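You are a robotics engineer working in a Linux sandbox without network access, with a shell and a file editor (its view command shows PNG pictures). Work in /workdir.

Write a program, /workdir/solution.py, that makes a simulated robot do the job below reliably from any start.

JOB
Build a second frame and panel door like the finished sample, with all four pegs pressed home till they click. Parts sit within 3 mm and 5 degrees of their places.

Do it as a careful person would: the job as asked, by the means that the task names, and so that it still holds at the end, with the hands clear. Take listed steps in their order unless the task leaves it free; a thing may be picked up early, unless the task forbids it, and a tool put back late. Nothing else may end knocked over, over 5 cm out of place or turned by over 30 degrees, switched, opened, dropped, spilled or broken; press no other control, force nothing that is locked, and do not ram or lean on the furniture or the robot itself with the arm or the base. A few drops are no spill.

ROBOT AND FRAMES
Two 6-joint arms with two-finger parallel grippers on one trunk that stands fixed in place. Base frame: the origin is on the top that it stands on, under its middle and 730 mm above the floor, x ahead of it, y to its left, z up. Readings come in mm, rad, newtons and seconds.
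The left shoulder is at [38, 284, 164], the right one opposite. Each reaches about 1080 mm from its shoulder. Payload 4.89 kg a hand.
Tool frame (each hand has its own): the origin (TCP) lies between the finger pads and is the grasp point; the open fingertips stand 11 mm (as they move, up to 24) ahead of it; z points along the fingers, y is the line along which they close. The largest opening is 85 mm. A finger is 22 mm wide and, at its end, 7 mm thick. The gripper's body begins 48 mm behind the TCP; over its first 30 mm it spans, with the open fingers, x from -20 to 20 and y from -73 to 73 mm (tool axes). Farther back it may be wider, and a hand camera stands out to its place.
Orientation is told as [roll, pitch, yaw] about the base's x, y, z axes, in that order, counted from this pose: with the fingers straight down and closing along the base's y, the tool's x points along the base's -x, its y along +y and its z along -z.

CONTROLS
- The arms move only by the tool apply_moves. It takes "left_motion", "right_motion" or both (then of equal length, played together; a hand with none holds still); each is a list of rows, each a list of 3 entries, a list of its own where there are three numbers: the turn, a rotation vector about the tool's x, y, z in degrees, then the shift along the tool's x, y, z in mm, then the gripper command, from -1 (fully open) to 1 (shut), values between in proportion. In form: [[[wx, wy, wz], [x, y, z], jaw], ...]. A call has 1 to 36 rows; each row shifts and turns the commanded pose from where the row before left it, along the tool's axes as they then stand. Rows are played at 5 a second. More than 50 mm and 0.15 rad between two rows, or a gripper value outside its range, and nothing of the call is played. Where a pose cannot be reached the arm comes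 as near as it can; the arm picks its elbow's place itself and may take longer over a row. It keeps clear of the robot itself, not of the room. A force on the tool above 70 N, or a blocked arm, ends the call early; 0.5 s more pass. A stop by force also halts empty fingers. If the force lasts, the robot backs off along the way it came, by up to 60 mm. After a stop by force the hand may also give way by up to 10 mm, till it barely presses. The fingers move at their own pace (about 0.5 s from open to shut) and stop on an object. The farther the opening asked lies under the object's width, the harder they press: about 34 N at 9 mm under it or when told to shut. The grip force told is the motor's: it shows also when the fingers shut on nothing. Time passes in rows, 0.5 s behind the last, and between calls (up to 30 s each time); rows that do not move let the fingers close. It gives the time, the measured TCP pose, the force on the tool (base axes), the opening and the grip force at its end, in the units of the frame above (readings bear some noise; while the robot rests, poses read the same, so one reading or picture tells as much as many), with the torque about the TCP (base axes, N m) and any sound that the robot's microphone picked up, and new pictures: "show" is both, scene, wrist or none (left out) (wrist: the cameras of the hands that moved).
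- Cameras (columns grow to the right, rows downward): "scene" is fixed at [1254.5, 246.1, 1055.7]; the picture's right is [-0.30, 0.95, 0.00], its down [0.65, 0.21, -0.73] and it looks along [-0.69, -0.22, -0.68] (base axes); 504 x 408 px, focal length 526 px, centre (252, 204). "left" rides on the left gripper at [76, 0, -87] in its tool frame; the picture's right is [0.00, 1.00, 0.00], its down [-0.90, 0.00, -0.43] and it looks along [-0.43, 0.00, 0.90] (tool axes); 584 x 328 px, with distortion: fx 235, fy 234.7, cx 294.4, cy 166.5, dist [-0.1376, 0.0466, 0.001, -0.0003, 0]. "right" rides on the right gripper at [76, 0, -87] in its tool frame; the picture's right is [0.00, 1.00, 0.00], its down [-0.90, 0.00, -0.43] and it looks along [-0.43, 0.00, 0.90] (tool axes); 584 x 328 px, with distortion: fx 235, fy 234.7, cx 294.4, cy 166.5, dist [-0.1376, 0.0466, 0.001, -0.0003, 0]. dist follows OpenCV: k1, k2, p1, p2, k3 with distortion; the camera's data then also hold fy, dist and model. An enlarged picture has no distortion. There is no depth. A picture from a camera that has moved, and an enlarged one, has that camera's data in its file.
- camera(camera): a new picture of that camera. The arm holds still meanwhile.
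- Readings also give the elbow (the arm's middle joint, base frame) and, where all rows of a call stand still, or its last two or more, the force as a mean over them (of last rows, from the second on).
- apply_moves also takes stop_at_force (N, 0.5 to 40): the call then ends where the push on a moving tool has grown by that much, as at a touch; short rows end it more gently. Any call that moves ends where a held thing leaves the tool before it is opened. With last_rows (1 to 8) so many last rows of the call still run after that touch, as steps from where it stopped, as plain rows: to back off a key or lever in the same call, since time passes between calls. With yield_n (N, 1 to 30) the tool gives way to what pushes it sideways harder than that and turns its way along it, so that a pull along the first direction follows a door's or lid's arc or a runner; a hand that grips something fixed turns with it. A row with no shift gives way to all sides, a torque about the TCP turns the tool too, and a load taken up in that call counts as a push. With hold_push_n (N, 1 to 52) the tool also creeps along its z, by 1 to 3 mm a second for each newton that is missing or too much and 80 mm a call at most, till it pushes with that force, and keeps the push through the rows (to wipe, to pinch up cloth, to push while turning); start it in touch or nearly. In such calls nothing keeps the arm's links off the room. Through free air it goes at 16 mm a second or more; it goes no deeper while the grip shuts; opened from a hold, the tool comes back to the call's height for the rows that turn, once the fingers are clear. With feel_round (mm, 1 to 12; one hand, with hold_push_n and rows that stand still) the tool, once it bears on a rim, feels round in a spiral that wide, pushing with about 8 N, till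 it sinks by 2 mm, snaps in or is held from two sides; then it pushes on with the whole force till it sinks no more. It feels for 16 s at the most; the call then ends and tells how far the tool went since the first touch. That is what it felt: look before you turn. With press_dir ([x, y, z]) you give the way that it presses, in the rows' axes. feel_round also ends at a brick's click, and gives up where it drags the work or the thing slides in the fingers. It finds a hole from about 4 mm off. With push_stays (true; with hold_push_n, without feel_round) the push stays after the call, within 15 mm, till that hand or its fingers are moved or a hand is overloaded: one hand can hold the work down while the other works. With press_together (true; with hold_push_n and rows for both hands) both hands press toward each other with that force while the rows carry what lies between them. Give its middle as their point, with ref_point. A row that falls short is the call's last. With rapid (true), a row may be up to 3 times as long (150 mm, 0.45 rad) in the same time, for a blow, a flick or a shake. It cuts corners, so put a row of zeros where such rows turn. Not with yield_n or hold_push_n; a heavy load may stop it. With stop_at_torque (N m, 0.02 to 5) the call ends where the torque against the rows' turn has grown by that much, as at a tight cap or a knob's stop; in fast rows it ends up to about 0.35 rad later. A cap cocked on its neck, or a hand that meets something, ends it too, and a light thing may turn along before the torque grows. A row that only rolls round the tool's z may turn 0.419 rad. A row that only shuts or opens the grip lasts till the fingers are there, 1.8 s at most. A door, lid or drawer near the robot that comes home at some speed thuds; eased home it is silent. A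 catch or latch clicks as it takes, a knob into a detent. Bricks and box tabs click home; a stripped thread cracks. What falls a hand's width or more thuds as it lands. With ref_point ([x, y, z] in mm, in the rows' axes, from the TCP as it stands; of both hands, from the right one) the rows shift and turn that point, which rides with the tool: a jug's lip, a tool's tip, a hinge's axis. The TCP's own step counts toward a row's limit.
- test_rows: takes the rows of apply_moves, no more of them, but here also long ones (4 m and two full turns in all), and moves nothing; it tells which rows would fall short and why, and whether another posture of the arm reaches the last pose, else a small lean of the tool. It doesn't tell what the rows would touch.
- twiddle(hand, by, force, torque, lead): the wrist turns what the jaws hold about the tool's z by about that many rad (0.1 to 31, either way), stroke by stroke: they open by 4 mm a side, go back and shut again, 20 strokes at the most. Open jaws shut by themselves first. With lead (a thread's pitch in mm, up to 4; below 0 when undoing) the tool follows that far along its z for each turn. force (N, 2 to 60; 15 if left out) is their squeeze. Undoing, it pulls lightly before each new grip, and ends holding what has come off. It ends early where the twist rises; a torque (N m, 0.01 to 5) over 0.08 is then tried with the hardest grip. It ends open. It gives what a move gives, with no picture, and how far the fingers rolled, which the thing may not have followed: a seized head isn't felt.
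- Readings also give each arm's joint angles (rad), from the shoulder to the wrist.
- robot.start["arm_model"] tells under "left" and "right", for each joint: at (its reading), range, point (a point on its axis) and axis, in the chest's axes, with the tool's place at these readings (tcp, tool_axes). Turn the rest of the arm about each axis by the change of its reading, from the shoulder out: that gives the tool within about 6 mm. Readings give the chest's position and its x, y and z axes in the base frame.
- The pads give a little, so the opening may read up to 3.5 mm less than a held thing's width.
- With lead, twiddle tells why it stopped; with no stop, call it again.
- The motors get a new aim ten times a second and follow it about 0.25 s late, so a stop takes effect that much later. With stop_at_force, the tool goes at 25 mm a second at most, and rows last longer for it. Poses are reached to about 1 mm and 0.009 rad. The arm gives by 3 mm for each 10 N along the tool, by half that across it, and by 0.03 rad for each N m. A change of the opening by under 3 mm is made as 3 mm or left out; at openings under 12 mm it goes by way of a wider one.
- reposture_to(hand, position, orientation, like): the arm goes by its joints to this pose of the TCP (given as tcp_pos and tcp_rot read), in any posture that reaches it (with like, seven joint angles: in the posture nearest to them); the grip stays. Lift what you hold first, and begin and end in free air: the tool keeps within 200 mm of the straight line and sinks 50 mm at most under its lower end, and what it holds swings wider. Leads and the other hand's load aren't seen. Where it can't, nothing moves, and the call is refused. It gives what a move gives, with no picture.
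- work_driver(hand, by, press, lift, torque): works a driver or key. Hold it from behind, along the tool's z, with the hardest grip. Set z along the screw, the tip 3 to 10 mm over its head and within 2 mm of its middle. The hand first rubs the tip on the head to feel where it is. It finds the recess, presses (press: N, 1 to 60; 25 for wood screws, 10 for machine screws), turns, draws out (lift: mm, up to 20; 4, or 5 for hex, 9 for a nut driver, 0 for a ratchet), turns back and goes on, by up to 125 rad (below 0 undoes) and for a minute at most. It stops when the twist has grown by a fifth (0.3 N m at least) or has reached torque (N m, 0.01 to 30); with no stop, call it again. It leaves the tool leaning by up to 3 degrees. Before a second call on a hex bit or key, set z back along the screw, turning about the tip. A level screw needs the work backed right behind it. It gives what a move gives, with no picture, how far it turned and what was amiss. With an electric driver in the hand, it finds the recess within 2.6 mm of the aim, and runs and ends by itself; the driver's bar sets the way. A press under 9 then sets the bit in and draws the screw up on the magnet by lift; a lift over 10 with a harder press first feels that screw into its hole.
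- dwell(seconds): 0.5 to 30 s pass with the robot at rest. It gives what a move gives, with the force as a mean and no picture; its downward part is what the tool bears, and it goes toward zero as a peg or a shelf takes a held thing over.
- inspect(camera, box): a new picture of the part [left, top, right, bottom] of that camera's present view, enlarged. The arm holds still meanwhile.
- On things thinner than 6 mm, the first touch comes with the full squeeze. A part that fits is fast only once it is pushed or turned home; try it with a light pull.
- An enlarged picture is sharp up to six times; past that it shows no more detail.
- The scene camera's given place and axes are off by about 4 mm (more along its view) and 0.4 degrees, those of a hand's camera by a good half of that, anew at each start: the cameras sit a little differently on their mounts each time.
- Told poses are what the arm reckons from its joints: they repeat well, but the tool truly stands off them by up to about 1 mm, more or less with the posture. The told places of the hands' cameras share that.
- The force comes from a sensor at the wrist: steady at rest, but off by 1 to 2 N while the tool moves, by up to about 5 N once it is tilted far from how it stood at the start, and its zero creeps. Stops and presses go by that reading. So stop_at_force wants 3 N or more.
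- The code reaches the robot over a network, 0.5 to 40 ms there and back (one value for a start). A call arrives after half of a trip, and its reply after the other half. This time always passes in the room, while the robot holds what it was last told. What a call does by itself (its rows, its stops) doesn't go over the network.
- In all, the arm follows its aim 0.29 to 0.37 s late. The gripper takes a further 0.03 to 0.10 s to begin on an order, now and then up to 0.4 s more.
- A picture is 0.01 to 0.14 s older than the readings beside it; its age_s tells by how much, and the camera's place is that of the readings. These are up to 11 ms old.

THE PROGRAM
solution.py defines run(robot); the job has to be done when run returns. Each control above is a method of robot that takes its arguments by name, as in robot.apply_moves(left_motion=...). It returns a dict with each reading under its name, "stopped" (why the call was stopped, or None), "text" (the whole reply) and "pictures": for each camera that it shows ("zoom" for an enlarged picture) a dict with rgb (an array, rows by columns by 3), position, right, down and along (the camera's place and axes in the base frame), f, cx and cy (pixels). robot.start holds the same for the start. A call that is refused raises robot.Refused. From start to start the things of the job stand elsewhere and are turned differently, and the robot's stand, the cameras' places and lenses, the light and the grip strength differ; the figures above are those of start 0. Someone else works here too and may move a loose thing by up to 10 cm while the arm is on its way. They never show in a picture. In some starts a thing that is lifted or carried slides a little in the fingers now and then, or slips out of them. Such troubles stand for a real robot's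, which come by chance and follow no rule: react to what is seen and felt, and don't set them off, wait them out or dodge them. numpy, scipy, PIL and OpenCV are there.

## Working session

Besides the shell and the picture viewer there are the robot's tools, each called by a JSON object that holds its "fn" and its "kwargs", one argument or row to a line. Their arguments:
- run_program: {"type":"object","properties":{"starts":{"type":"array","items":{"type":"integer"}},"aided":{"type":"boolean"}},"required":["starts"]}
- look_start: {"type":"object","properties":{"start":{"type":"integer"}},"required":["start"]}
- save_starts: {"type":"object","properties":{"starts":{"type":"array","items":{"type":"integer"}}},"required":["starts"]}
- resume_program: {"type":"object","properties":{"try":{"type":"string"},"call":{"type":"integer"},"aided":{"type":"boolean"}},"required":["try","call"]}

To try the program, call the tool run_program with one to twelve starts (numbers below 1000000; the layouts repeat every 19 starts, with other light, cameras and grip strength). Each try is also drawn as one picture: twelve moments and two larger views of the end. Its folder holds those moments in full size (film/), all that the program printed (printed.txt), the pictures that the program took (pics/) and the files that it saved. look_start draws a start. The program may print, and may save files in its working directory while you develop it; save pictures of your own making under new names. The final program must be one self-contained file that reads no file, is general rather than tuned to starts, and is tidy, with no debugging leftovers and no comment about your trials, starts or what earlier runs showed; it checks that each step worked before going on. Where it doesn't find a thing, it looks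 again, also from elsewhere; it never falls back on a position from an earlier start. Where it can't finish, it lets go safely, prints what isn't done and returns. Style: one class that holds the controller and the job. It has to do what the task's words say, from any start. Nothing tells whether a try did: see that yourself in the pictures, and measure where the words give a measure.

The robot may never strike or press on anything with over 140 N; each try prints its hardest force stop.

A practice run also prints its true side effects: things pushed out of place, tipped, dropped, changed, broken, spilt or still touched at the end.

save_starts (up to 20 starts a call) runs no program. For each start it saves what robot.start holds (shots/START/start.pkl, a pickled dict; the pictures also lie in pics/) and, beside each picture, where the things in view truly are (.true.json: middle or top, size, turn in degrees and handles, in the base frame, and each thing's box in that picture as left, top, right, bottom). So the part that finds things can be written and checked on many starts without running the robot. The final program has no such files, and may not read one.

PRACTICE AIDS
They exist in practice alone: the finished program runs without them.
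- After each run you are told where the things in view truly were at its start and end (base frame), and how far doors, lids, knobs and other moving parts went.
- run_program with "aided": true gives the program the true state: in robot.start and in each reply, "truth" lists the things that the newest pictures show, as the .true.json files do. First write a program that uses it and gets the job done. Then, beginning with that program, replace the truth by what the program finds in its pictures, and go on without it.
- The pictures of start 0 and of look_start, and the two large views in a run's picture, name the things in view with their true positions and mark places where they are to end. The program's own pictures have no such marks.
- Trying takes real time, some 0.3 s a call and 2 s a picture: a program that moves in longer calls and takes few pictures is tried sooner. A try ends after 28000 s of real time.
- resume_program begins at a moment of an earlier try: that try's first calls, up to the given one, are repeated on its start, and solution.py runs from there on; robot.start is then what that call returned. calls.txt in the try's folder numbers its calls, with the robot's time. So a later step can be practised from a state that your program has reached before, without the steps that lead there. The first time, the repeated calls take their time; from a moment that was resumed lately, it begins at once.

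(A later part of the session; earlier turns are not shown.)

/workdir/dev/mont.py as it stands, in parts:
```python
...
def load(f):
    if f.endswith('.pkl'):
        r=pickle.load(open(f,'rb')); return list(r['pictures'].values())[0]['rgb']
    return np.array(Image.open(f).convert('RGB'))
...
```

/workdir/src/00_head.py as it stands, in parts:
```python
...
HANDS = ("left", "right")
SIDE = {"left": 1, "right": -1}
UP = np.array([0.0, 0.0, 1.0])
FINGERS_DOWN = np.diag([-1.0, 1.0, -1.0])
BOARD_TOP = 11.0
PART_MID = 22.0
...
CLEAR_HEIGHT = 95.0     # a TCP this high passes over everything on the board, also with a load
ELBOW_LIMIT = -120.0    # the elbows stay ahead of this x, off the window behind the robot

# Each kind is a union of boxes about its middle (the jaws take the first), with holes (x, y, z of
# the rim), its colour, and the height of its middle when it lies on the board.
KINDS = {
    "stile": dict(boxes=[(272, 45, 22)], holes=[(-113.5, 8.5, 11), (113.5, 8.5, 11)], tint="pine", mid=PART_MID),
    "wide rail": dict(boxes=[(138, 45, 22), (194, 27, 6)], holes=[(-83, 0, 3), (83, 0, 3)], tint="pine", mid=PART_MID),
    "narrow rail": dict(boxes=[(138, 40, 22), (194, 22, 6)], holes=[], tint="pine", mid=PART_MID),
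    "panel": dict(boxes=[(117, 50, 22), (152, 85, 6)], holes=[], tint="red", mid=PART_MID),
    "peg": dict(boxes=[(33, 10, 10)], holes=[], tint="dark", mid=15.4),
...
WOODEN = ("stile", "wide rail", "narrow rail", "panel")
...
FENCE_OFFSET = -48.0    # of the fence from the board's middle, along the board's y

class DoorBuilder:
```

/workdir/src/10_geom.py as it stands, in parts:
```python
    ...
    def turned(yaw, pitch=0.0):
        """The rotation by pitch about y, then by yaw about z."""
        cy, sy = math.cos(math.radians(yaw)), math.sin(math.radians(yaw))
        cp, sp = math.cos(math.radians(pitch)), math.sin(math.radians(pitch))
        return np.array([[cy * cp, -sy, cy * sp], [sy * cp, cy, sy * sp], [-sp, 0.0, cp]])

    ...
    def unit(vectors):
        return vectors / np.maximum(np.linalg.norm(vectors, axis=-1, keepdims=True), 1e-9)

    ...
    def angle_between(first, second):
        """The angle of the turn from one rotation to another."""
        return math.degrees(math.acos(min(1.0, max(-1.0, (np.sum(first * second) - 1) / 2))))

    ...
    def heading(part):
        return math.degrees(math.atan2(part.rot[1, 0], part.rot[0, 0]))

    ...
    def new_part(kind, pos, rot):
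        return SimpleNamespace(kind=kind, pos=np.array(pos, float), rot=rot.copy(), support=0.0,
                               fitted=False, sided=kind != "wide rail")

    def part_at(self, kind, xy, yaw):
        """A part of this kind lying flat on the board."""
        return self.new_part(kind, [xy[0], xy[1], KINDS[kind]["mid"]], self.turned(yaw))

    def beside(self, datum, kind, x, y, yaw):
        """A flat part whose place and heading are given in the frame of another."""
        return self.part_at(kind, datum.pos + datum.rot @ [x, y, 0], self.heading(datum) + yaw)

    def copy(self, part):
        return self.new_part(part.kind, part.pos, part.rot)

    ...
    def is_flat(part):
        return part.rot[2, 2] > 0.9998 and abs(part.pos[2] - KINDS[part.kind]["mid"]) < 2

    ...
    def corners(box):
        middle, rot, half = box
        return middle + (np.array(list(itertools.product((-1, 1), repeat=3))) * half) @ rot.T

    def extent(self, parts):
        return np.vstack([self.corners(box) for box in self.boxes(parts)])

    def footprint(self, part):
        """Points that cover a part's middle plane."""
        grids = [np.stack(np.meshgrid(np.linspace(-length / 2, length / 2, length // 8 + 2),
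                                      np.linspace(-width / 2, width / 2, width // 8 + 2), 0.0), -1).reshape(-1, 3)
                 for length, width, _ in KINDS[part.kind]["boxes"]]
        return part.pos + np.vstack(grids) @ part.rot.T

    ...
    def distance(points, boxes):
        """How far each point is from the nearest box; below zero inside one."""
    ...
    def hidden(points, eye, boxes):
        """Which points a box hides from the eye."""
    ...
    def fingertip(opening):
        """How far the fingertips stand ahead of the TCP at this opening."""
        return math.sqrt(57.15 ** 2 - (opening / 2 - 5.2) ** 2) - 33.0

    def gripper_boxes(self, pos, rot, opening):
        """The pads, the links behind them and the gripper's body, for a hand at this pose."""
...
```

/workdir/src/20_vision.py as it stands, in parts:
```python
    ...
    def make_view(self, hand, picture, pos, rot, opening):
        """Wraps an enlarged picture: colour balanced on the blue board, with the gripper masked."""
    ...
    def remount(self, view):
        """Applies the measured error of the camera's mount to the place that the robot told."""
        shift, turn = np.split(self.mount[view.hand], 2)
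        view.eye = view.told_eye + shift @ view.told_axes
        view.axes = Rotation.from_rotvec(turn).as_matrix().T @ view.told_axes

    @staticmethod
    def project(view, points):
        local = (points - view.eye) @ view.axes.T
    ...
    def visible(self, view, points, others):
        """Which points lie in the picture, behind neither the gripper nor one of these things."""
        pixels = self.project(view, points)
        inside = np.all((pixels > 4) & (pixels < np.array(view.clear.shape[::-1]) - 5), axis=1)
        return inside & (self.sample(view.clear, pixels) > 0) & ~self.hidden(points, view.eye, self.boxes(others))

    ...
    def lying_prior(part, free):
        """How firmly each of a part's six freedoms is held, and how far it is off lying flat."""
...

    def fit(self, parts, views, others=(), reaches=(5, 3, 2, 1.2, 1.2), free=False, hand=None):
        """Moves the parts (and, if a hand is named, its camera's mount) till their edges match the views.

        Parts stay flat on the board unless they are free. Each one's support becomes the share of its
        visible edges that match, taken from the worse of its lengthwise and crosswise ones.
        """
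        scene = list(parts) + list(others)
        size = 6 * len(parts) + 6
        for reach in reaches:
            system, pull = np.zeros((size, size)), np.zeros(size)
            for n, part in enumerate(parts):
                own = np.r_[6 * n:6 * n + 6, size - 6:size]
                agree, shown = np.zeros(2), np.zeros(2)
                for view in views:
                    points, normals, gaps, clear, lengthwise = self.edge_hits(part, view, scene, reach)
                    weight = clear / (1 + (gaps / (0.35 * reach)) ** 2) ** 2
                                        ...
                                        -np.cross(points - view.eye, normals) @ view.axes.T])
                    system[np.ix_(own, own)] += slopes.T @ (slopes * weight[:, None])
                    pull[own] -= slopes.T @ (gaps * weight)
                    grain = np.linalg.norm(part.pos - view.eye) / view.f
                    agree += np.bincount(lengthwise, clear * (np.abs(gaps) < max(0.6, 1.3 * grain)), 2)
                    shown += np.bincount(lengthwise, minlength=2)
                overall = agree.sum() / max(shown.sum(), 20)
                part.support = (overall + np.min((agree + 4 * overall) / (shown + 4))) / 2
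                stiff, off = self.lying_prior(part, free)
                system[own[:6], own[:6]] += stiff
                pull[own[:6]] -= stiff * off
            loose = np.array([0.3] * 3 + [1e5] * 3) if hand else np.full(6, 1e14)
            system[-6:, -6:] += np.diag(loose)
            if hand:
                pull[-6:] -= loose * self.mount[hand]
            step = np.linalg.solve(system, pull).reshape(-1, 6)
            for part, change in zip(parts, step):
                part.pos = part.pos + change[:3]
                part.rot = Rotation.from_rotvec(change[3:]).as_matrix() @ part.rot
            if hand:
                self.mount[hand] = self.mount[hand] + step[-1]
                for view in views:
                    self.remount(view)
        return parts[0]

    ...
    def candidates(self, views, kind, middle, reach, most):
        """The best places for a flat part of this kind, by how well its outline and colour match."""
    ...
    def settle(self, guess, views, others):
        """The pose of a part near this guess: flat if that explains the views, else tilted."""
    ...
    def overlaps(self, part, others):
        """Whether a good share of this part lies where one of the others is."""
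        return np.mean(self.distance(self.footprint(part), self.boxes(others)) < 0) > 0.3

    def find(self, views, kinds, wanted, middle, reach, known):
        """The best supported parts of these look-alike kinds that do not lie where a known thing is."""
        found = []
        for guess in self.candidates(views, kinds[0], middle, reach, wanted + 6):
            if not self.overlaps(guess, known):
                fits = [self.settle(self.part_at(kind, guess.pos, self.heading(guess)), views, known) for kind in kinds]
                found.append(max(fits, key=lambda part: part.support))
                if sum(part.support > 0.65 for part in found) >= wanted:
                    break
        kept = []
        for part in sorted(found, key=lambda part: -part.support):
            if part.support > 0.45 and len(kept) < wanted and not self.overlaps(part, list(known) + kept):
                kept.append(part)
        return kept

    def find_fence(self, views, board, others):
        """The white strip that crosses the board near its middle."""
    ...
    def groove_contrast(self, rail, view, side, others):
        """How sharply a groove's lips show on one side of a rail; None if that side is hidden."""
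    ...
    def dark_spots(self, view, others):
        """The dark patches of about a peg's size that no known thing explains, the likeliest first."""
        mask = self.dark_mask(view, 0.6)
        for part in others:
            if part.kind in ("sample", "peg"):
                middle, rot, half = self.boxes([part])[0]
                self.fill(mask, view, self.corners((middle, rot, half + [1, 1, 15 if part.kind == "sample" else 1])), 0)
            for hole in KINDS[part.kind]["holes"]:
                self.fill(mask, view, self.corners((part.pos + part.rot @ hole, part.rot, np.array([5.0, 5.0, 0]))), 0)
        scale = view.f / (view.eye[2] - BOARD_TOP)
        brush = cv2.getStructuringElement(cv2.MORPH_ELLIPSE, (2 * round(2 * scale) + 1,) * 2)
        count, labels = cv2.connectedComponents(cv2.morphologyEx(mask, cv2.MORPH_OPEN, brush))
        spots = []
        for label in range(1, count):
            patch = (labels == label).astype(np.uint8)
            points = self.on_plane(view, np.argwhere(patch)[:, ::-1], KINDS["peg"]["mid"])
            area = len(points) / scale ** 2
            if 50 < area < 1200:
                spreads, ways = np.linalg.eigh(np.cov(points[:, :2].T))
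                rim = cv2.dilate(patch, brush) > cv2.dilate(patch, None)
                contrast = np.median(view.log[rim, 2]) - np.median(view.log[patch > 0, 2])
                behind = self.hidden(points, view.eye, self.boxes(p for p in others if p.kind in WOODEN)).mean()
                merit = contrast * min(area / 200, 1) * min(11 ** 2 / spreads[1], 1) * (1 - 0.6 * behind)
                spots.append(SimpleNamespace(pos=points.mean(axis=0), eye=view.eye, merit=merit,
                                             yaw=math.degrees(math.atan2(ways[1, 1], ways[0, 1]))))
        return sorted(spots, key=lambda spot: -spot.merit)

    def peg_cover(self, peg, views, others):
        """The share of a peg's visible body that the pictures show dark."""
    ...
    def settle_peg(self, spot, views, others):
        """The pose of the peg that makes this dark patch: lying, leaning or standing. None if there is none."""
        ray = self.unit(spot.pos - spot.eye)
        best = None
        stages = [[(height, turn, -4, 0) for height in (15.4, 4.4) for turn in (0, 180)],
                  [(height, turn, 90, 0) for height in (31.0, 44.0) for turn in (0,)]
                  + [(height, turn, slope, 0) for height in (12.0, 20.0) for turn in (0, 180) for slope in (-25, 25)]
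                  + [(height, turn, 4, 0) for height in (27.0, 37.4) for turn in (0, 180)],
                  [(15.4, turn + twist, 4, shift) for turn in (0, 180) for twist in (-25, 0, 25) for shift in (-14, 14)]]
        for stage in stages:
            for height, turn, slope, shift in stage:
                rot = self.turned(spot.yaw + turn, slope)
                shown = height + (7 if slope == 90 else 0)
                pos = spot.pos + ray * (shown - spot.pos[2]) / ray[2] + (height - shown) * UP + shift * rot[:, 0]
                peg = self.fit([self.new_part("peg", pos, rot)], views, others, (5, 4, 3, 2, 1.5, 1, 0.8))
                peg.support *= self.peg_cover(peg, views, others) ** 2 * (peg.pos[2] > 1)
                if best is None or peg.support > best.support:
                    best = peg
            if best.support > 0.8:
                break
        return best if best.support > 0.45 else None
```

View /workdir/dev/m.png

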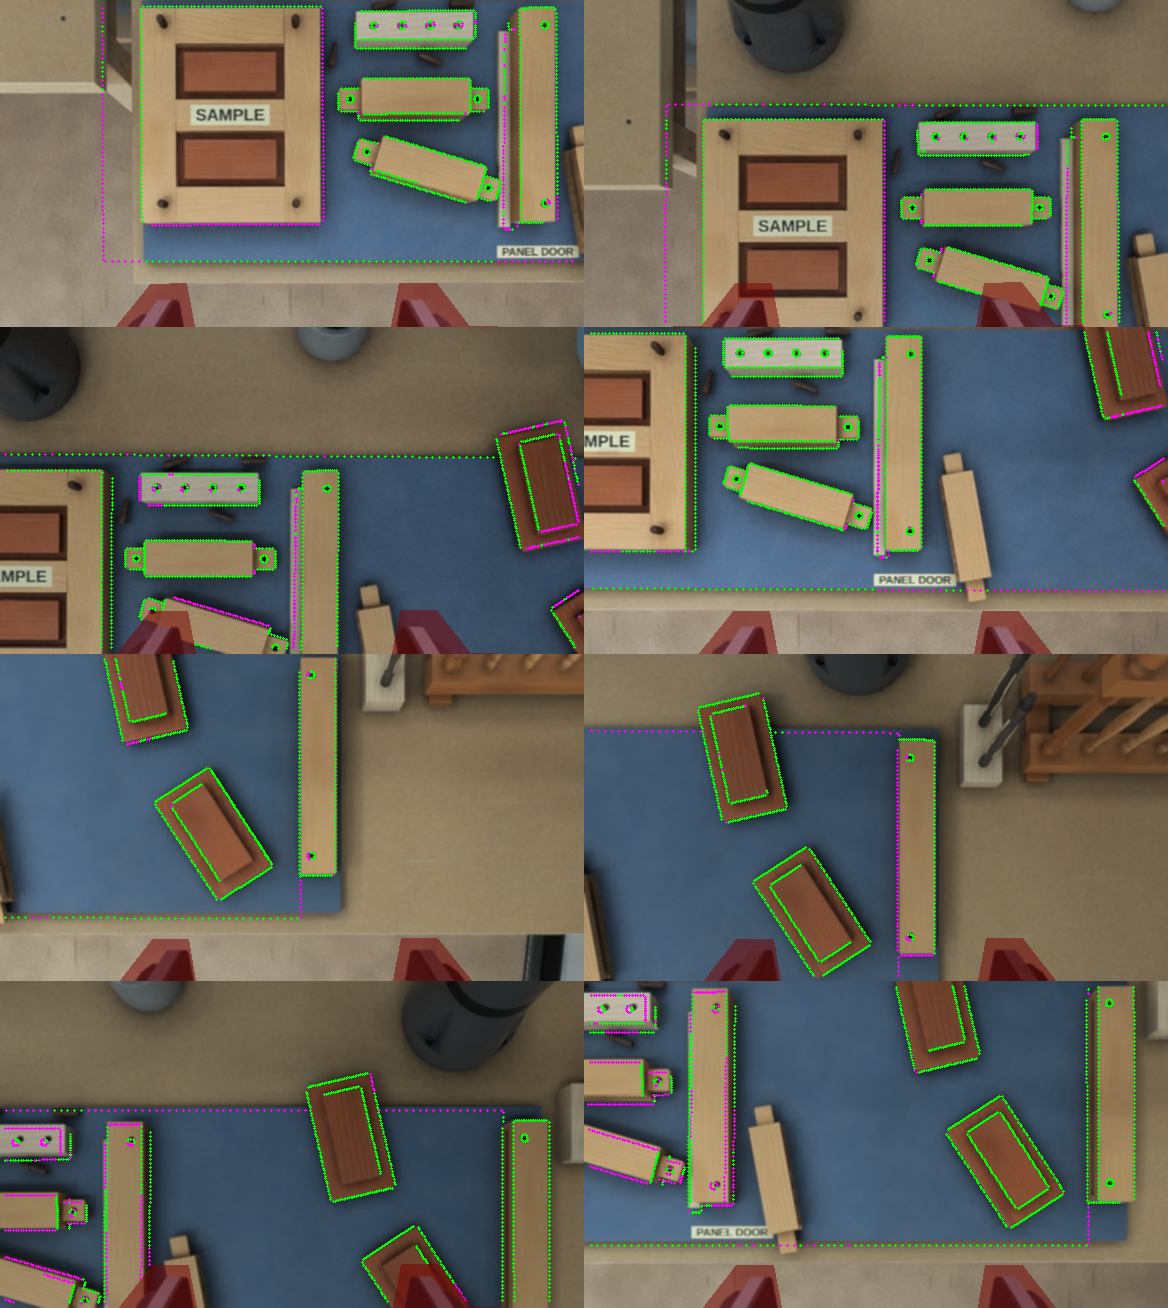

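```bash
cd /workdir && python3 - <<'E'
s=open('src/20_vision.py').read()
a=s.index('    @staticmethod\n    def lying_prior'); b=s.index('    def fit(')
s=s[:a]+s[b:]
s=s.replace('''        Parts stay flat on the board unless they are free. Each one's support becomes the share of its
        visible edges that match, taken from the worse of its lengthwise and crosswise ones.
        """
        scene = list(parts) + list(others)
''','''        Parts keep their height and tilt unless they are free. Each one's support becomes the share of
        its visible edges that match, with more weight on the worse of the lengthwise and crosswise ones.
        """
        scene = list(parts) + list(others)
        moved = np.zeros((len(parts), 6))
''')
s=s.replace('''                stiff, off = self.lying_prior(part, free)
                system[own[:6], own[:6]] += stiff
                pull[own[:6]] -= stiff * off
''','''                turning = 0.05 * max(KINDS[part.kind]["boxes"][-1]) ** 2
                stiff = np.array([0.2, 0.2, 0.3, 100, 100, turning] if free else [0.3, 0.3, 1e6, 1e10, 1e10, turning])
                system[own[:6], own[:6]] += stiff
                pull[own[:6]] -= stiff * moved[n] * (0.1 if free else 1)
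''')
s=s.replace('''            for part, change in zip(parts, step):
''','''            moved += step[:-1]
            for part, change in zip(parts, step):
''')
s=s.replace('''        for guess in self.candidates(views, kinds[0], middle, reach, wanted + 6):
            if not self.overlaps(guess, known):
''','''        ranked = itertools.zip_longest(*(self.candidates(views, kind, middle, reach, wanted + 6) for kind in kinds))
        for guess in filter(None, itertools.chain(*ranked)):
            if not self.overlaps(guess, list(known) + [part for part in found if part.support > 0.65]):
''')
s=s.replace("2 * round(2 * scale) + 1,","2 * max(round(2 * scale), 2) + 1,")
s=s.replace('''        stages = [[(height, turn, -4, 0) for height in (15.4, 4.4) for turn in (0, 180)],
                  [(height, turn, 90, 0) for height in (31.0, 44.0) for turn in (0,)]
                  + [(height, turn, slope, 0) for height in (12.0, 20.0) for turn in (0, 180) for slope in (-25, 25)]
                  + [(height, turn, 4, 0) for height in (27.0, 37.4) for turn in (0, 180)],
                  [(15.4, turn + twist, 4, shift) for turn in (0, 180) for twist in (-25, 0, 25) for shift in (-14, 14)]]
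        for stage in stages:
            for height, turn, slope, shift in stage:
                rot = self.turned(spot.yaw + turn, slope)
                shown = height + (7 if slope == 90 else 0)
                pos = spot.pos + ray * (shown - spot.pos[2]) / ray[2] + (height - shown) * UP + shift * rot[:, 0]
                peg = self.fit([self.new_part("peg", pos, rot)], views, others, (5, 4, 3, 2, 1.5, 1, 0.8))
''','''        ends = (0, 180)
        stages = [itertools.product((15.4, 4.4), ends, [3], [0]),
                  itertools.product((11.0, 19.0), ends, (-25, 25), [0]),
                  itertools.product((28.0, 40.0), [0], (90, -90), [0]),
                  itertools.product((29.4, 37.4), ends, [3], [0]),
                  itertools.product([15.4], (-25, 0, 25, 155, 180, 205), [3], (-13, 13))]
        for stage in stages:
            for height, turn, slope, shift in stage:
                rot = self.turned(spot.yaw + turn, slope)
                shown = height + (7 if abs(slope) == 90 else 0)
                pos = spot.pos + ray * (shown - spot.pos[2]) / ray[2] + (height - shown) * UP + shift * rot[:, 0]
                peg = self.fit([self.new_part("peg", pos, rot)], views, others, (5, 4, 3, 2, 1.5, 1, 0.8), free=True)
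                peg.rot = self.turned(self.heading(peg), -math.degrees(math.asin(peg.rot[2, 0])))
''')
open('src/20_vision.py','w').write(s)
h=open('src/00_head.py').read()
h=h.replace('''

class DoorBuilder:
''','''
# The door in the first stile's frame: kind, x, y, the headings that fit, how far out a part is laid
# down, and how far out it still is when the jaws let go and the fingertips push it on.
SLOTS = {
    "near rail": ("wide rail", -113.5, 91.5, (-90,), 37.0, 0.0),
    "far rail": ("wide rail", 113.5, 91.5, (90,), 37.0, 0.0),
    "middle rail": ("narrow rail", 0.0, 91.5, (90, -90), 37.0, 0.0),
    "near panel": ("panel", -55.5, 91.5, (90, -90), 181.0, 42.0),
    "far panel": ("panel", 55.5, 91.5, (90, -90), 181.0, 42.0),
    "second stile": ("stile", 0.0, 183.0, (180,), 37.0, 13.0),
}
PEG_HOLES = list(itertools.product(("first stile", "second stile"), (0, 1)))


class DoorBuilder:
    """Drives the two arms, one at a time, through the job."""

    def __init__(self, robot):
        self.robot = robot
        self.reply = robot.start
        self.bias = {hand: np.zeros(3) for hand in HANDS}       # true less told place of each tool
        self.mount = {hand: np.zeros(6) for hand in HANDS}      # shift and turn of each camera on its hand
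        self.balance = {hand: np.zeros(3, np.float32) for hand in HANDS}
        self.aim = {hand: self.pose(hand) for hand in HANDS}
        self.jaw = {hand: 85.0 for hand in HANDS}
        self.lens = {hand: self.lens_of(hand, robot.start["pictures"][hand]) for hand in HANDS}
        self.base = {hand: np.add(robot.start["chest position"], robot.start["arm_model"][hand]["point"][0])
                     for hand in HANDS}
        self.edge_tables = {}
        self.parked = set()
        self.hand = "right"         # the one at work
        self.load = None            # what it holds
        self.things = []
        self.board = self.fence = None
        self.door = {}              # the parts that are in place, by slot
        self.pegged = set()

''')
open('src/00_head.py','w').write(h)
E
cat > src/30_arm.py <<'E'

    # ------------------------------------------------------------------ the arms

    def tool(self, yaw, pitch=0.0):
        """The tool's axes: a positive pitch swings the fingers toward the camera's side."""
        return self.turned(yaw, pitch) @ FINGERS_DOWN

    def pose(self, hand):
        rot = Rotation.from_euler("xyz", self.reply[f"{hand}_tcp_rot"]).as_matrix() @ FINGERS_DOWN
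        return np.array(self.reply[f"{hand}_tcp_pos"], float) + self.bias[hand], rot

    def opening(self):
        return self.reply[f"{self.hand}_opening"]

    def reach(self, hand, pos, rot):
        """What the arm has to spare at this pose (below zero if it must not go there), and its wrist's roll."""
        base, side = self.base[hand], SIDE[hand]
        x, y, z = (pos - 242 * rot[:, 2] - base).tolist()
        radius = math.hypot(x, y)
        if radius < 200:
            return -1.0, 0.0
        bearing = math.atan2(y, x) + side * math.asin(134 / radius)
        cos, sin = math.cos(bearing), math.sin(bearing)
        lean = math.atan2(rot[0, 2] * cos + rot[1, 2] * sin, -rot[2, 2])
        out, up = x * cos + y * sin - 100 * math.cos(lean), z - 100 * math.sin(lean)
        span = math.hypot(out, up)
        if not 130 < span < 810:
            return -1.0, 0.0
        lift = math.atan2(up, out) + math.acos((425 ** 2 + span ** 2 - 392 ** 2) / (850 * span))
        elbow = base[0] + 425 * math.cos(lift) * cos + min(0.0, 138 * side * sin)
        link = np.array([cos * math.cos(lean), sin * math.cos(lean), math.sin(lean)]) @ rot
        roll = math.degrees(math.atan2(-link[1], -link[0]))
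        spare = min(810 - span, elbow - ELBOW_LIMIT, base[2] + up - 130, 3 * (168 - abs(roll)),
                    math.hypot(*(pos - base)[:2]) - 150)
        return spare, roll

    def tall_things(self):
        """Boxes round the arms' feet, the post, the parked hand and the rack beyond the board's left end."""
        square = np.eye(3)
        tall = [(base * [1, 1, 0], square, np.array([68, 68, 230])) for base in self.base.values()]
        tall.append((np.zeros(3), square, np.array([35, 35, 900])))
        tall += [(self.aim[hand][0] + 170 * UP, square, np.array([110, 110, 200]))
                 for hand in self.parked if hand != self.hand]
        if self.board:
            tall.append((self.board.pos + self.board.rot @ [-160, 870, 0], self.board.rot, np.array([52, 300, 215])))
        return tall

    @staticmethod
    def box_points(boxes, count):
        grid = np.array(list(itertools.product(np.linspace(-1, 1, count), repeat=3)))
        return np.vstack([middle + (grid * half) @ rot.T for middle, rot, half in boxes])

    def hand_points(self, opening):
        """Points over the finger pads, and over the rest of the hand with its camera, in the tool's frame."""
        boxes = self.gripper_boxes(np.zeros(3), np.eye(3), opening)
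        behind = [(np.array(middle), np.eye(3), np.array(half))
                  for middle, half in (((81, 0, -98), (26, 24, 24)), ((0, 0, -190), (40, 40, 110)))]
        return self.box_points(boxes[1::3], 6), self.box_points(boxes[:1] + boxes[2::3] + boxes[3::3] + behind, 4)

    @staticmethod
    def between(start, goal, step, whole_turns=0, bulge=0.0, timing=0):
        """Poses from one pose to another; the turn comes early (timing 1), evenly (0) or late (-1)."""
        (first, axes), (last, end_axes) = start, goal
        change = axes.T @ end_axes
        tip = np.cross(UP, change[:, 2])
        swing = tip * math.acos(min(1.0, change[2, 2])) / max(np.linalg.norm(tip), 1e-9)
        twist = (Rotation.from_rotvec(-swing) * Rotation.from_matrix(change)).as_rotvec()[2] + 2 * math.pi * whole_turns
        count = math.ceil(max((np.linalg.norm(last - first) + 3 * bulge) / step,
                              (1 + abs(timing)) * (np.linalg.norm(swing) + abs(twist)) / 0.14, 1))
        shares = np.arange(1, count + 1)[:, None] / count
        turns = shares + timing * shares * (1 - shares)
        rots = axes @ (Rotation.from_rotvec(turns * swing) * Rotation.from_rotvec(turns * twist * UP)).as_matrix()
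        return list(zip(first + shares * (last - first) + np.sin(math.pi * shares) * [bulge, 0, 0], rots))

    def route(self, hand, start, goal, cargo=None):
        """Poses through free air that keep the arm, the hand and its cargo (points in its frame) clear; or None."""
        points = self.hand_points(self.jaw[hand])[1][::3]
        points = points if cargo is None else np.vstack([points, cargo])
        tall = self.tall_things()
        allowed = min([12.0] + [self.distance(pos + points @ rot.T, tall).min() - 2 for pos, rot in (start, goal)])
        spare = min(-25.0, self.reach(hand, *start)[0] - 1)
        for bulge, timing, turns in itertools.product((0, 60, 130), (0, -1, 1), (0, 1, -1)):
            poses = self.between(start, goal, 45 if cargo is None else 32, turns, bulge, timing)
            spares = [self.reach(hand, *pose)[0] for pose in poses]
            if min(spares) > spare and -1.0 not in spares and all(
                    self.distance(pos + points @ rot.T, tall).min() > allowed for pos, rot in poses):
                return poses
        return None

    def rows(self, poses):
        pos, rot = self.aim[self.hand]
        rows = []
        for new_pos, new_rot in poses:
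            turn = np.degrees(Rotation.from_matrix(rot.T @ new_rot).as_rotvec())
            rows.append([turn.tolist(), ((new_pos - pos) @ rot).tolist(), 1 - 2 * self.jaw[self.hand] / 85])
            pos, rot = new_pos, new_rot
        return rows

    def unobstructed(self, poses):
        """Whether the robot itself lets the working hand pass through these poses."""
        if all(np.linalg.norm((pos - base)[:2]) > 330 for pos, _ in poses for base in self.base.values()):
            return True
        stride = len(poses) // 30 + 1
        reply = self.robot.test_rows(**{f"{self.hand}_motion": self.rows(poses[::-stride][::-1])})
        return "fall short" not in reply["text"]

    def play(self, poses, **options):
        """Takes the working hand through these poses. Tells whether it got to the end unstopped."""
        hand = self.hand
        self.parked.discard(hand)
        rows = self.rows(poses + poses[-1:])
        for first in range(0, len(rows), 36):
            self.reply = self.robot.apply_moves(**{f"{hand}_motion": rows[first:first + 36]}, **options)
            if self.reply["stopped"]:
                self.aim[hand] = self.pose(hand)
                return False
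        self.aim[hand] = poses[-1]
        return True

    def follow(self, poses):
        """Plays poses through free air, where nothing should stop the hand."""
        if not self.play(poses):
            raise RuntimeError(f"a move was stopped: {self.reply['stopped']}")
        if np.linalg.norm(self.pose(self.hand)[0] - poses[-1][0]) > 8:
            self.aim[self.hand] = self.pose(self.hand)
            raise RuntimeError("the arm fell short")

    def move(self, pos, rot=None, step=25.0):
        start = self.aim[self.hand]
        self.follow(self.between(start, (pos, start[1] if rot is None else rot), step))

    def feel(self, pos, force, rot=None, step=2.0):
        """Moves straight on till it gets there or the push has grown by this force. Tells whether it got there."""
        start = self.aim[self.hand]
        return self.play(self.between(start, (pos, start[1] if rot is None else rot), step), stop_at_force=force)

    def trim(self, pos, rot):
        """Goes to a pose nearby, and takes out what the arm misses it by."""
        self.move(pos, rot)
        for _ in range(2):
            here = self.pose(self.hand)
            if np.linalg.norm(here[0] - pos) < 0.4 and self.angle_between(here[1], rot) < 0.25:
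                break
            self.aim[self.hand] = here
            self.move(pos, rot)

    def set_jaw(self, opening):
        self.jaw[self.hand] = min(opening, 85.0)
        self.reply = self.robot.apply_moves(**{f"{self.hand}_motion": self.rows([self.aim[self.hand]])})

    def rise(self):
        pos = self.aim[self.hand][0]
        if pos[2] < CLEAR_HEIGHT - 1:
            self.move(np.array([pos[0], pos[1], CLEAR_HEIGHT]), step=15.0)

    def travel(self, hand, pos, rot, then=()):
        """Takes a hand through free air to this pose, if it can get there and to the poses that follow."""
        self.use(hand)
        self.rise()
        if not self.load:
            self.jaw[hand] = 85.0
        poses = self.route(hand, self.aim[hand], (pos, rot), self.load and self.load.points)
        if poses is None or not self.unobstructed(poses + list(then)):
            return False
        self.follow(poses)
        return True

    def park(self):
        """Lifts the working hand high out of the other one's way."""
        hand, side = self.hand, SIDE[self.hand]
        if hand not in self.parked:
            rest = np.array([335.0, 170.0 * side, 555.0]), self.tool(-20 * side)
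            if not self.travel(hand, *rest):
                if not (self.travel(hand, np.array([480.0, 200.0 * side, 250.0]), rest[1]) and self.travel(hand, *rest)):
                    raise RuntimeError("there is no way to the resting place")
            self.parked.add(hand)

    def use(self, hand):
        if hand != self.hand:
            self.park()
            self.hand = hand

    # ------------------------------------------------------------------ looking

    def lens_of(self, hand, picture):
        """A hand camera's data, with its place and axes in the tool's frame."""
        pos, rot = self.pose(hand)
        return SimpleNamespace(place=(picture["position"] - pos) @ rot,
                               axes=np.array([picture["right"], picture["down"], picture["along"]]) @ rot,
                               f=picture["f"], centre=np.array([picture["cx"], picture["cy"]]),
                               dist=picture["dist"][:2], size=np.array(picture["rgb"].shape[1::-1]))

    def raw_pixels(self, hand, pos, rot, points):
        """Where points fall in the hand camera's own, distorted picture."""
        lens = self.lens[hand]
        local = ((points - pos) @ rot - lens.place) @ lens.axes.T
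        flat = local[:, :2] / np.maximum(local[:, 2:], 1.0)
        square = np.minimum(np.sum(flat ** 2, axis=1, keepdims=True), 3.0)
        return lens.centre + lens.f * flat * (1 + lens.dist[0] * square + lens.dist[1] * square ** 2)

    def snap(self, points, border=10.0):
        """An enlarged picture from the working hand that frames these points."""
        hand, size = self.hand, self.lens[self.hand].size
        pos, rot = self.pose(hand)
        padded = np.vstack([points + border * np.array([x, y, 0]) for x in (-1, 1) for y in (-1, 1)])
        pixels = np.clip(self.raw_pixels(hand, pos, rot, padded), 0, size)
        low, high = pixels.min(axis=0), pixels.max(axis=0)
        half = size / 2 * np.clip(np.max((high - low) / size), 0.2, 1.0)
        middle = np.clip((low + high) / 2, half, size - half)
        box = [round(float(edge)) for edge in (*(middle - half), *(middle + half))]
        picture = self.robot.inspect(camera=hand, box=box)["pictures"]["zoom"]
        return self.make_view(hand, picture, pos, rot, min(self.opening(), 85.0))

    def look(self, points, offset, hands=HANDS, border=10.0):
        """A view of these points from about this offset from their middle."""
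        middle = (points.min(axis=0) + points.max(axis=0)) / 2
        options = []
        for hand in hands:
            roll_now = self.reach(hand, *self.aim[hand])[1]
            for yaw, pitch, shift in itertools.product(range(-180, 180, 30), (-12, 0, 13, 26, 42), (0, 50, 110)):
                rot = self.tool(yaw, pitch)
                pos = middle + offset + [shift, 0, 0] - rot @ self.lens[hand].place
                spare, roll = self.reach(hand, pos, rot)
                if spare > 0 and pos[2] >= CLEAR_HEIGHT:
                    pixels = self.raw_pixels(hand, pos, rot, points) / self.lens[hand].size
                    outside = np.maximum(np.abs(pixels - [0.5, 0.35]) - [0.33, 0.3], 0).sum(axis=1).mean()
                    cost = 150 * outside + abs(roll - roll_now) / 90 + shift / 10 + 4 * (hand != self.hand)
                    options.append((cost + 10 / (spare + 5), hand, pos, rot))
        for _, hand, pos, rot in sorted(options, key=lambda option: option[0])[:25]:
            if self.clearance(pos, rot, 85.0, self.tall_things())[1] > 15 and self.travel(hand, pos, rot):
                return self.snap(points, border)
        raise RuntimeError("there is no place to look from")
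E
cat > src/40_scene.py <<'E'

    # ------------------------------------------------------------------ keeping track of things

    def others(self, *parts):
        return [thing for thing in self.things if all(thing is not part for part in parts)]

    def loose(self, *kinds):
        return [thing for thing in self.things if thing.kind in kinds and not thing.fitted]

    def sweep(self, hand):
        """Four views from above that cover this hand's half of the table."""
        views, rot = [], self.tool(0, 25.5)
        for x, y in ((520, 110), (520, 390), (420, 380), (360, 110)):
            eye = np.array([x, SIDE[hand] * y, 430.0])
            if self.travel(hand, eye - rot @ self.lens[hand].place, rot):
                views.append(self.snap(eye * [1, 1, 0] + np.array([[-300, -250, 0], [80, 250, 0]]), 0.0))
        return views

    def find_wooden(self, views, known):
        """The door's parts that these views show and that are not known yet."""
        found = []
        for kinds, count in ((["stile"], 2), (["wide rail", "narrow rail"], 3), (["panel"], 2)):
            wanted = count - sum(thing.kind in kinds for thing in known)
            if wanted:
                found += self.find(views, kinds, wanted, *TABLE, known + found)
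        return found

    def calibrate(self, views):
        """Measures how the working hand's camera sits, from views all round the parts that it has seen."""
        hand = self.hand
        handy = np.array([430.0, SIDE[hand] * 200.0, 0.0])
        seen = self.find(views, ["sample"], 1, *TABLE, []) if hand == "right" else []
        seen += self.find_wooden(views, seen)
        good = [part for part in seen if part.kind in WOODEN and part.support > 0.7 and self.is_flat(part)]
        if not good:
            raise RuntimeError("no part shows clearly")
        middle = min(good, key=lambda part: np.linalg.norm(part.pos - handy)).pos
        middle = handy + np.clip(middle - handy, [-30, -120, 0], [60, 120, 0])
        region = middle + np.array(list(itertools.product((-130, 130), (-130, 130), [PART_MID])))
        around = []
        for yaw, pitch, height in ((-130, 0, 200), (-45, 0, 200), (45, 0, 200), (130, 0, 200), (90, 25, 260), (0, 0, 130)):
            if self.travel(hand, middle + height * UP, self.tool(yaw - 20 * SIDE[hand], pitch)):
                around.append(self.snap(region, 0.0))
        good = [part for part in good if np.linalg.norm(part.pos - middle) < 260]
        self.fit(good, around, self.without(seen, good), (7, 6, 5, 4, 3, 2, 1.5, 1.2), hand=hand)
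        good = [part for part in good if part.support > 0.6]
        if len(around) < 4 or not good:
            self.mount[hand] = np.zeros(6)
            raise RuntimeError("the camera could not be calibrated")
        self.fit(good, around, self.without(seen, good), (1.2, 1, 0.8), hand=hand)

    @staticmethod
    def without(things, these):
        return [thing for thing in things if all(thing is not one for one in these)]

    def survey(self):
        """Looks over the whole table and finds whatever is not where it was last seen."""
        views = []
        for hand in sorted(HANDS, key=lambda hand: hand != self.hand):
            own = self.sweep(hand)
            if not self.mount[hand].any():
                self.calibrate(own)
                for view in own:
                    self.remount(view)
            views += own
        known = [thing for thing in self.things if thing.kind not in WOODEN + ("peg",) or thing.fitted
                 or thing.kind != "peg" and self.refit(thing, views)]
        for kind in ("sample", "block"):
            if not any(thing.kind == kind for thing in known):
                known += self.find(views, [kind], 1, *TABLE, known[:0])
        known += self.find_wooden(views, [thing for thing in known if thing.kind != "board"])
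        if not self.board:
            boards = self.candidates(views, "board", TABLE[0], (330, 800), 1)
            if not boards:
                raise RuntimeError("the board is not to be seen")
            board = self.fit(boards, views, (), (8, 5, 3, 2))
            self.fence = self.find_fence(views, board, known)
            across = (self.fence.pos - board.pos) @ board.rot[:, 1]
            self.board = self.beside(board, "board", 0, across - FENCE_OFFSET, 0)
            self.fence = self.beside(self.board, "fence", 0, FENCE_OFFSET, 0)
            known += [self.board, self.fence]
        self.things = known
        self.add_pegs(views)

    def add_pegs(self, views):
        """Notes the pegs that these views show, as far as some are missing."""
        spots = sorted((spot for view in views for spot in self.dark_spots(view, self.things)), key=lambda s: -s.merit)
        tried = []
        for spot in spots:
            x, y, _ = (spot.pos - self.board.pos) @ self.board.rot
            near = [peg.pos for peg in self.things if peg.kind == "peg"]
            if len(near) == 4 or len(tried) == 10 or spot.merit < 0.12:
                break
            if -260 < x < 200 and abs(y) < 550 and all(np.linalg.norm((spot.pos - pos)[:2]) > 12 for pos in near + tried):
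                tried.append(spot.pos)
                showing = [view for view in views if self.visible(view, spot.pos[None], [])[0]]
                peg = self.settle_peg(spot, showing, self.things)
                if peg and all(np.linalg.norm(peg.pos - pos) > 8 for pos in near):
                    self.things.append(peg)

    def search_pegs(self):
        """Looks along the board from over its back edge and its middle, till a loose peg is known."""
        for x, y in itertools.product((-150, 0, 130), (-220, -60, 100, -380, 300, 460)):
            patch = self.board.pos + np.array([[x - 90, y - 100, 6], [x + 90, y + 100, 6]]) @ self.board.rot.T
            views = []
            for offset in ([-30, 40, 250], [10, -40, 250]):
                try:
                    views.append(self.look(patch, np.array(offset)))
                except RuntimeError:
                    continue
            self.add_pegs(views)
            if self.loose("peg"):
                return
        raise RuntimeError("no peg is to be seen")

    def refit(self, part, views, reaches=(4, 2.5, 1.5, 1, 1)):
        """Corrects a thing's pose from these views, if it is about where it was. Tells whether it is."""
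        trial = self.fit([self.copy(part)], views, self.others(part), reaches)
        if part.kind == "peg":
            trial.support *= self.peg_cover(trial, views, self.others(part))
        part.support = trial.support
        if trial.support > 0.55:
            part.pos, part.rot = trial.pos, trial.rot
        return trial.support > 0.55

    def refit_round(self, part, views):
        """Corrects the poses of the things next to a part."""
        for thing in self.others(part):
            if thing.kind != "peg" and self.distance(self.footprint(part), self.boxes([thing])).min() < 45:
                self.refit(thing, views, (2.5, 1.5, 1))

    def examine_peg(self, peg, hands=HANDS):
        """Measures a peg from two sides, also if it has rolled or been moved."""
        for reach, height in ((16, 175), (120, 260)):
            patch = peg.pos + np.array([[-reach, -reach, 0], [reach, reach, 0]])
            sides = [self.turned(self.heading(peg) + turn)[:, 0] * 0.3 * height + height * UP for turn in range(0, 360, 45)]
            body = peg.pos + np.outer(np.linspace(-14, 14, 5), peg.rot[:, 0])
            blocked = [self.hidden(body, peg.pos + side, self.boxes(self.others(peg))).sum() for side in sides]
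            first = min(range(8), key=lambda n: blocked[n] + blocked[(n + 3) % 8] + 0.1 * (n % 4 != 1))
            views = [self.look(patch, sides[first], hands, 16.0)]
            views.append(self.look(patch, sides[(first + 3) % 8], [self.hand], 16.0))
            self.refit_round(peg, views)
            spots = [spot for view in views for spot in self.dark_spots(view, self.others(peg))]
            for spot in sorted(spots, key=lambda spot: np.linalg.norm(spot.pos - peg.pos) / 60 - spot.merit)[:3]:
                found = self.settle_peg(spot, views, self.others(peg))
                if found and all(np.linalg.norm(found.pos - thing.pos) > 7 for thing in self.others(peg)):
                    peg.pos, peg.rot, peg.support = found.pos, found.rot, found.support
                    return
        self.things = self.others(peg)
        raise RuntimeError("a peg is not where it was seen")

    def relocate(self, part):
        """Finds a part again that is no longer quite where it was."""
        if part.kind == "peg":
            return self.examine_peg(part)
        patch = part.pos + np.array(list(itertools.product((-170, 170), (-200, 200), [0])))
        views = [self.look(patch, np.array([20, side, 350]), border=0.0) for side in (-40, 40)]
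        known = [thing for thing in self.others(part) if thing.kind not in ("board", "fence")]
        found = self.find(views, [part.kind], 1, part.pos[:2], (260, 260), known)
        if not found or found[0].support < 0.6:
            raise RuntimeError(f"a {part.kind} is not where it was seen")
        part.pos, part.rot, part.sided = found[0].pos, found[0].rot, found[0].sided

    def confirm(self, part):
        """Measures a part from where the hand is. Tells whether it is still about where it was."""
        views = [self.snap(self.extent([part]), 16.0)]
        self.refit_round(part, views)
        if self.refit(part, views) and part.support > 0.7:
            return True
        if part.kind != "peg":
            trial = self.settle(self.fit([self.copy(part)], views, self.others(part), (12, 9, 6)), views, self.others(part))
            if trial.support > max(part.support, 0.6):
                if part.kind != "stile" and trial.rot[:, 0] @ part.rot[:, 0] < 0:
                    trial.rot = trial.rot @ self.turned(180)
                part.pos, part.rot, part.support = trial.pos, trial.rot, trial.support
        return part.support > 0.55

    def find_groove(self, rail):
        """Looks at both sides of a wide rail, and turns its frame so that the groove faces +y."""
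        contrasts = []
        for side in (1, -1):
            view = self.look(self.corners(self.boxes([rail])[0]), side * 125 * rail.rot[:, 1] + 185 * UP)
            if not self.refit(rail, [view]):
                return self.relocate(rail)
            contrasts.append(self.groove_contrast(rail, view, side, self.others(rail)))
        if None not in contrasts and max(contrasts) > 1.8 * min(contrasts):
            rail.rot = rail.rot @ self.turned(0 if contrasts[0] > contrasts[1] else 180)
            rail.sided = True
E
cat > src/50_handle.py <<'E'

    # ------------------------------------------------------------------ handling things

    def grasp(self, rot, corner, width, spreads, cost):
        """A way to hold a thing, in its frame: the fingertips' lowest edge or corner lies at this point."""
        lean = rot[2, 0]
        pos = corner - self.fingertip(width) * rot[:, 2] + 11 * np.sign(lean) * (abs(lean) > 0.1) * rot[:, 0]
        return SimpleNamespace(pos=pos, rot=rot, width=width, spreads=spreads, cost=cost)

    def part_grasps(self, part, middle=0.0, slack=None):
        """Ways to take a wooden part across its width, near this point along it."""
        length, width, _ = KINDS[part.kind]["boxes"][0]
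        depth = {"stile": -3.5, "panel": 4.4}.get(part.kind, -6.0)
        slack = length / 4 if slack is None else slack
        return [self.grasp(self.tool(yaw, pitch), np.array([middle + share * slack - 11 * np.sign(pitch) * (-1) ** (yaw > 0), 0, depth]),
                           width, (22, 14, 8), abs(share) * slack / 15 + abs(pitch) / (4 if part.kind == "panel" else 8))
                for share in (0, -0.5, 0.5, -1, 1)[:5 if slack else 1] for yaw in (0, 180) for pitch in (0, -12, 12, -25, 25)]

    def peg_grasps(self, peg):
        """Ways to pick a peg up from above: across it, or from end to end where it lies close along something."""
        upright = abs(peg.rot[2, 0]) > 0.85
        options = []
        if upright:
            top = peg.pos - 7.5 * np.sign(peg.rot[2, 0]) * -peg.rot[:, 0]
            options = [(self.tool(yaw), top, 10, (14, 8), 0) for yaw in range(0, 360, 30)]
        for yaw, pitch in itertools.product((0, 180), (0, -20, 20, -35, 35) * (not upright)):
            rot = self.tool(self.heading(peg) + yaw, pitch)
            for along in (-9, -6, 3) if pitch else (-7, -12, -2, -19, 8, 15):
                low = peg.pos + along * peg.rot[:, 0]
                for depth in (3.4, 2.2, 6.0):
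                    cost = abs(along + 8) / 5 + abs(pitch) / 10 + abs(depth - 3.4)
                    options.append((rot, low - depth * UP, 10, (14, 8, 5), cost))
            rot = self.tool(self.heading(peg) + yaw + 90, pitch)
            for aside in ((0,) if pitch else (0, -4, 4, -7.5, 7.5)) * (abs(peg.rot[2, 0]) < 0.25):
                low = peg.pos + aside * peg.rot[:, 1] - 3.0 * UP
                options.append((rot, low, 33, (12, 7), 3 + abs(aside) / 4 + abs(pitch) / 10))
        grasps = [self.grasp(*option) for option in options]
        for grasp in grasps:
            grasp.pos, grasp.rot = (grasp.pos - peg.pos) @ peg.rot, peg.rot.T @ grasp.rot
        return grasps

    @staticmethod
    def holding(part, grasp):
        return part.pos + part.rot @ grasp.pos, part.rot @ grasp.rot

    def clearance(self, pos, rot, opening, obstacles):
        """The room round the pads (less the floor just under them) and round the rest of the hand."""
        pads, bulk = (pos + points @ rot.T for points in self.hand_points(opening))
        near = [box for box in obstacles if self.distance(pos, [box]) < 330]
        touch = min(self.distance(pads, near).min(), pads[:, 2].min())
        return touch if touch < 0.6 else self.distance(pads + 5 * UP, near).min(), self.distance(bulk, near).min()

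    def spread(self, pose, grasp, obstacles):
        """The best opening to come to or leave this grasp with, and what its want of room costs; or None."""
        choices = []
        for n, extra in enumerate((0,) + grasp.spreads):
            pads, bulk = self.clearance(*pose, min(grasp.width + extra, 85), obstacles)
            if pads > 0.8 and bulk > 3:
                choices.append((1.5 * max(0, 4 - pads) + max(0, 10 - bulk) / 3 + 0.8 * n, grasp.width + extra))
            elif n == 0:
                return None
            if n and choices and choices[-1][0] <= 0.8 * n:
                break
        return min(choices[1:], default=None)

    def plans(self, part, targets, grasps, hands=HANDS):
        """The ways to bring a part to one of these poses with one of these grasps, the best first."""
        obstacles = self.boxes(self.others(part)) + self.tall_things()
        options = []
        for hand, grasp in itertools.product(hands, grasps):
            pos, rot = self.holding(part, grasp)
            spare, roll = min(self.reach(hand, pos, rot), self.reach(hand, self.above(pos), rot))
            change = abs(roll - self.reach(hand, *self.aim[hand])[1]) / 200 + 3 * (hand != self.hand)
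            for target in targets * (spare > 0):
                pos, rot = self.holding(target, grasp)
                end_spare, end_roll = min(self.reach(hand, pos, rot), self.reach(hand, self.above(pos), rot))
                if end_spare > 0:
                    cost = grasp.cost + change + abs(end_roll - roll) / 150 + 20 / (min(spare, end_spare) + 6)
                    options.append(SimpleNamespace(hand=hand, grasp=grasp, target=target, cost=cost))
        ready, spreads = [], {}
        for option in sorted(options, key=lambda option: option.cost) + [None]:
            while ready and (option is None or ready[0].cost <= option.cost):
                yield ready.pop(0)
            if option:
                ends = []
                for place in (part, option.target):
                    key = id(option.grasp), id(place)
                    if key not in spreads and None not in ends:
                        spreads[key] = self.spread(self.holding(place, option.grasp), option.grasp, obstacles)
                    ends.append(spreads.get(key))
                if None not in ends:
                    option.cost += ends[0][0] + ends[1][0] - 1.6
                    option.wide, option.release = ends[0][1], ends[1][1]
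                    ready = sorted(ready + [option], key=lambda option: option.cost)

    @staticmethod
    def above(pos):
        return np.array([pos[0], pos[1], max(CLEAR_HEIGHT, pos[2] + 45)])

    def cargo(self, part, grasp):
        """A held part's points in the tool's frame."""
        pos, rot = self.holding(part, grasp)
        return (self.footprint(part)[::3] - pos) @ rot

    def approach(self, part, targets, grasps, hands=HANDS):
        """Brings a hand over a part, by the best plan that the robot can follow. Gives that plan."""
        for plan in itertools.islice(self.plans(part, targets, grasps, hands), 30):
            pick, place = self.holding(part, plan.grasp), self.holding(plan.target, plan.grasp)
            over = self.above(pick[0]), pick[1]
            onward = self.route(plan.hand, over, (self.above(place[0]), place[1]), self.cargo(part, plan.grasp))
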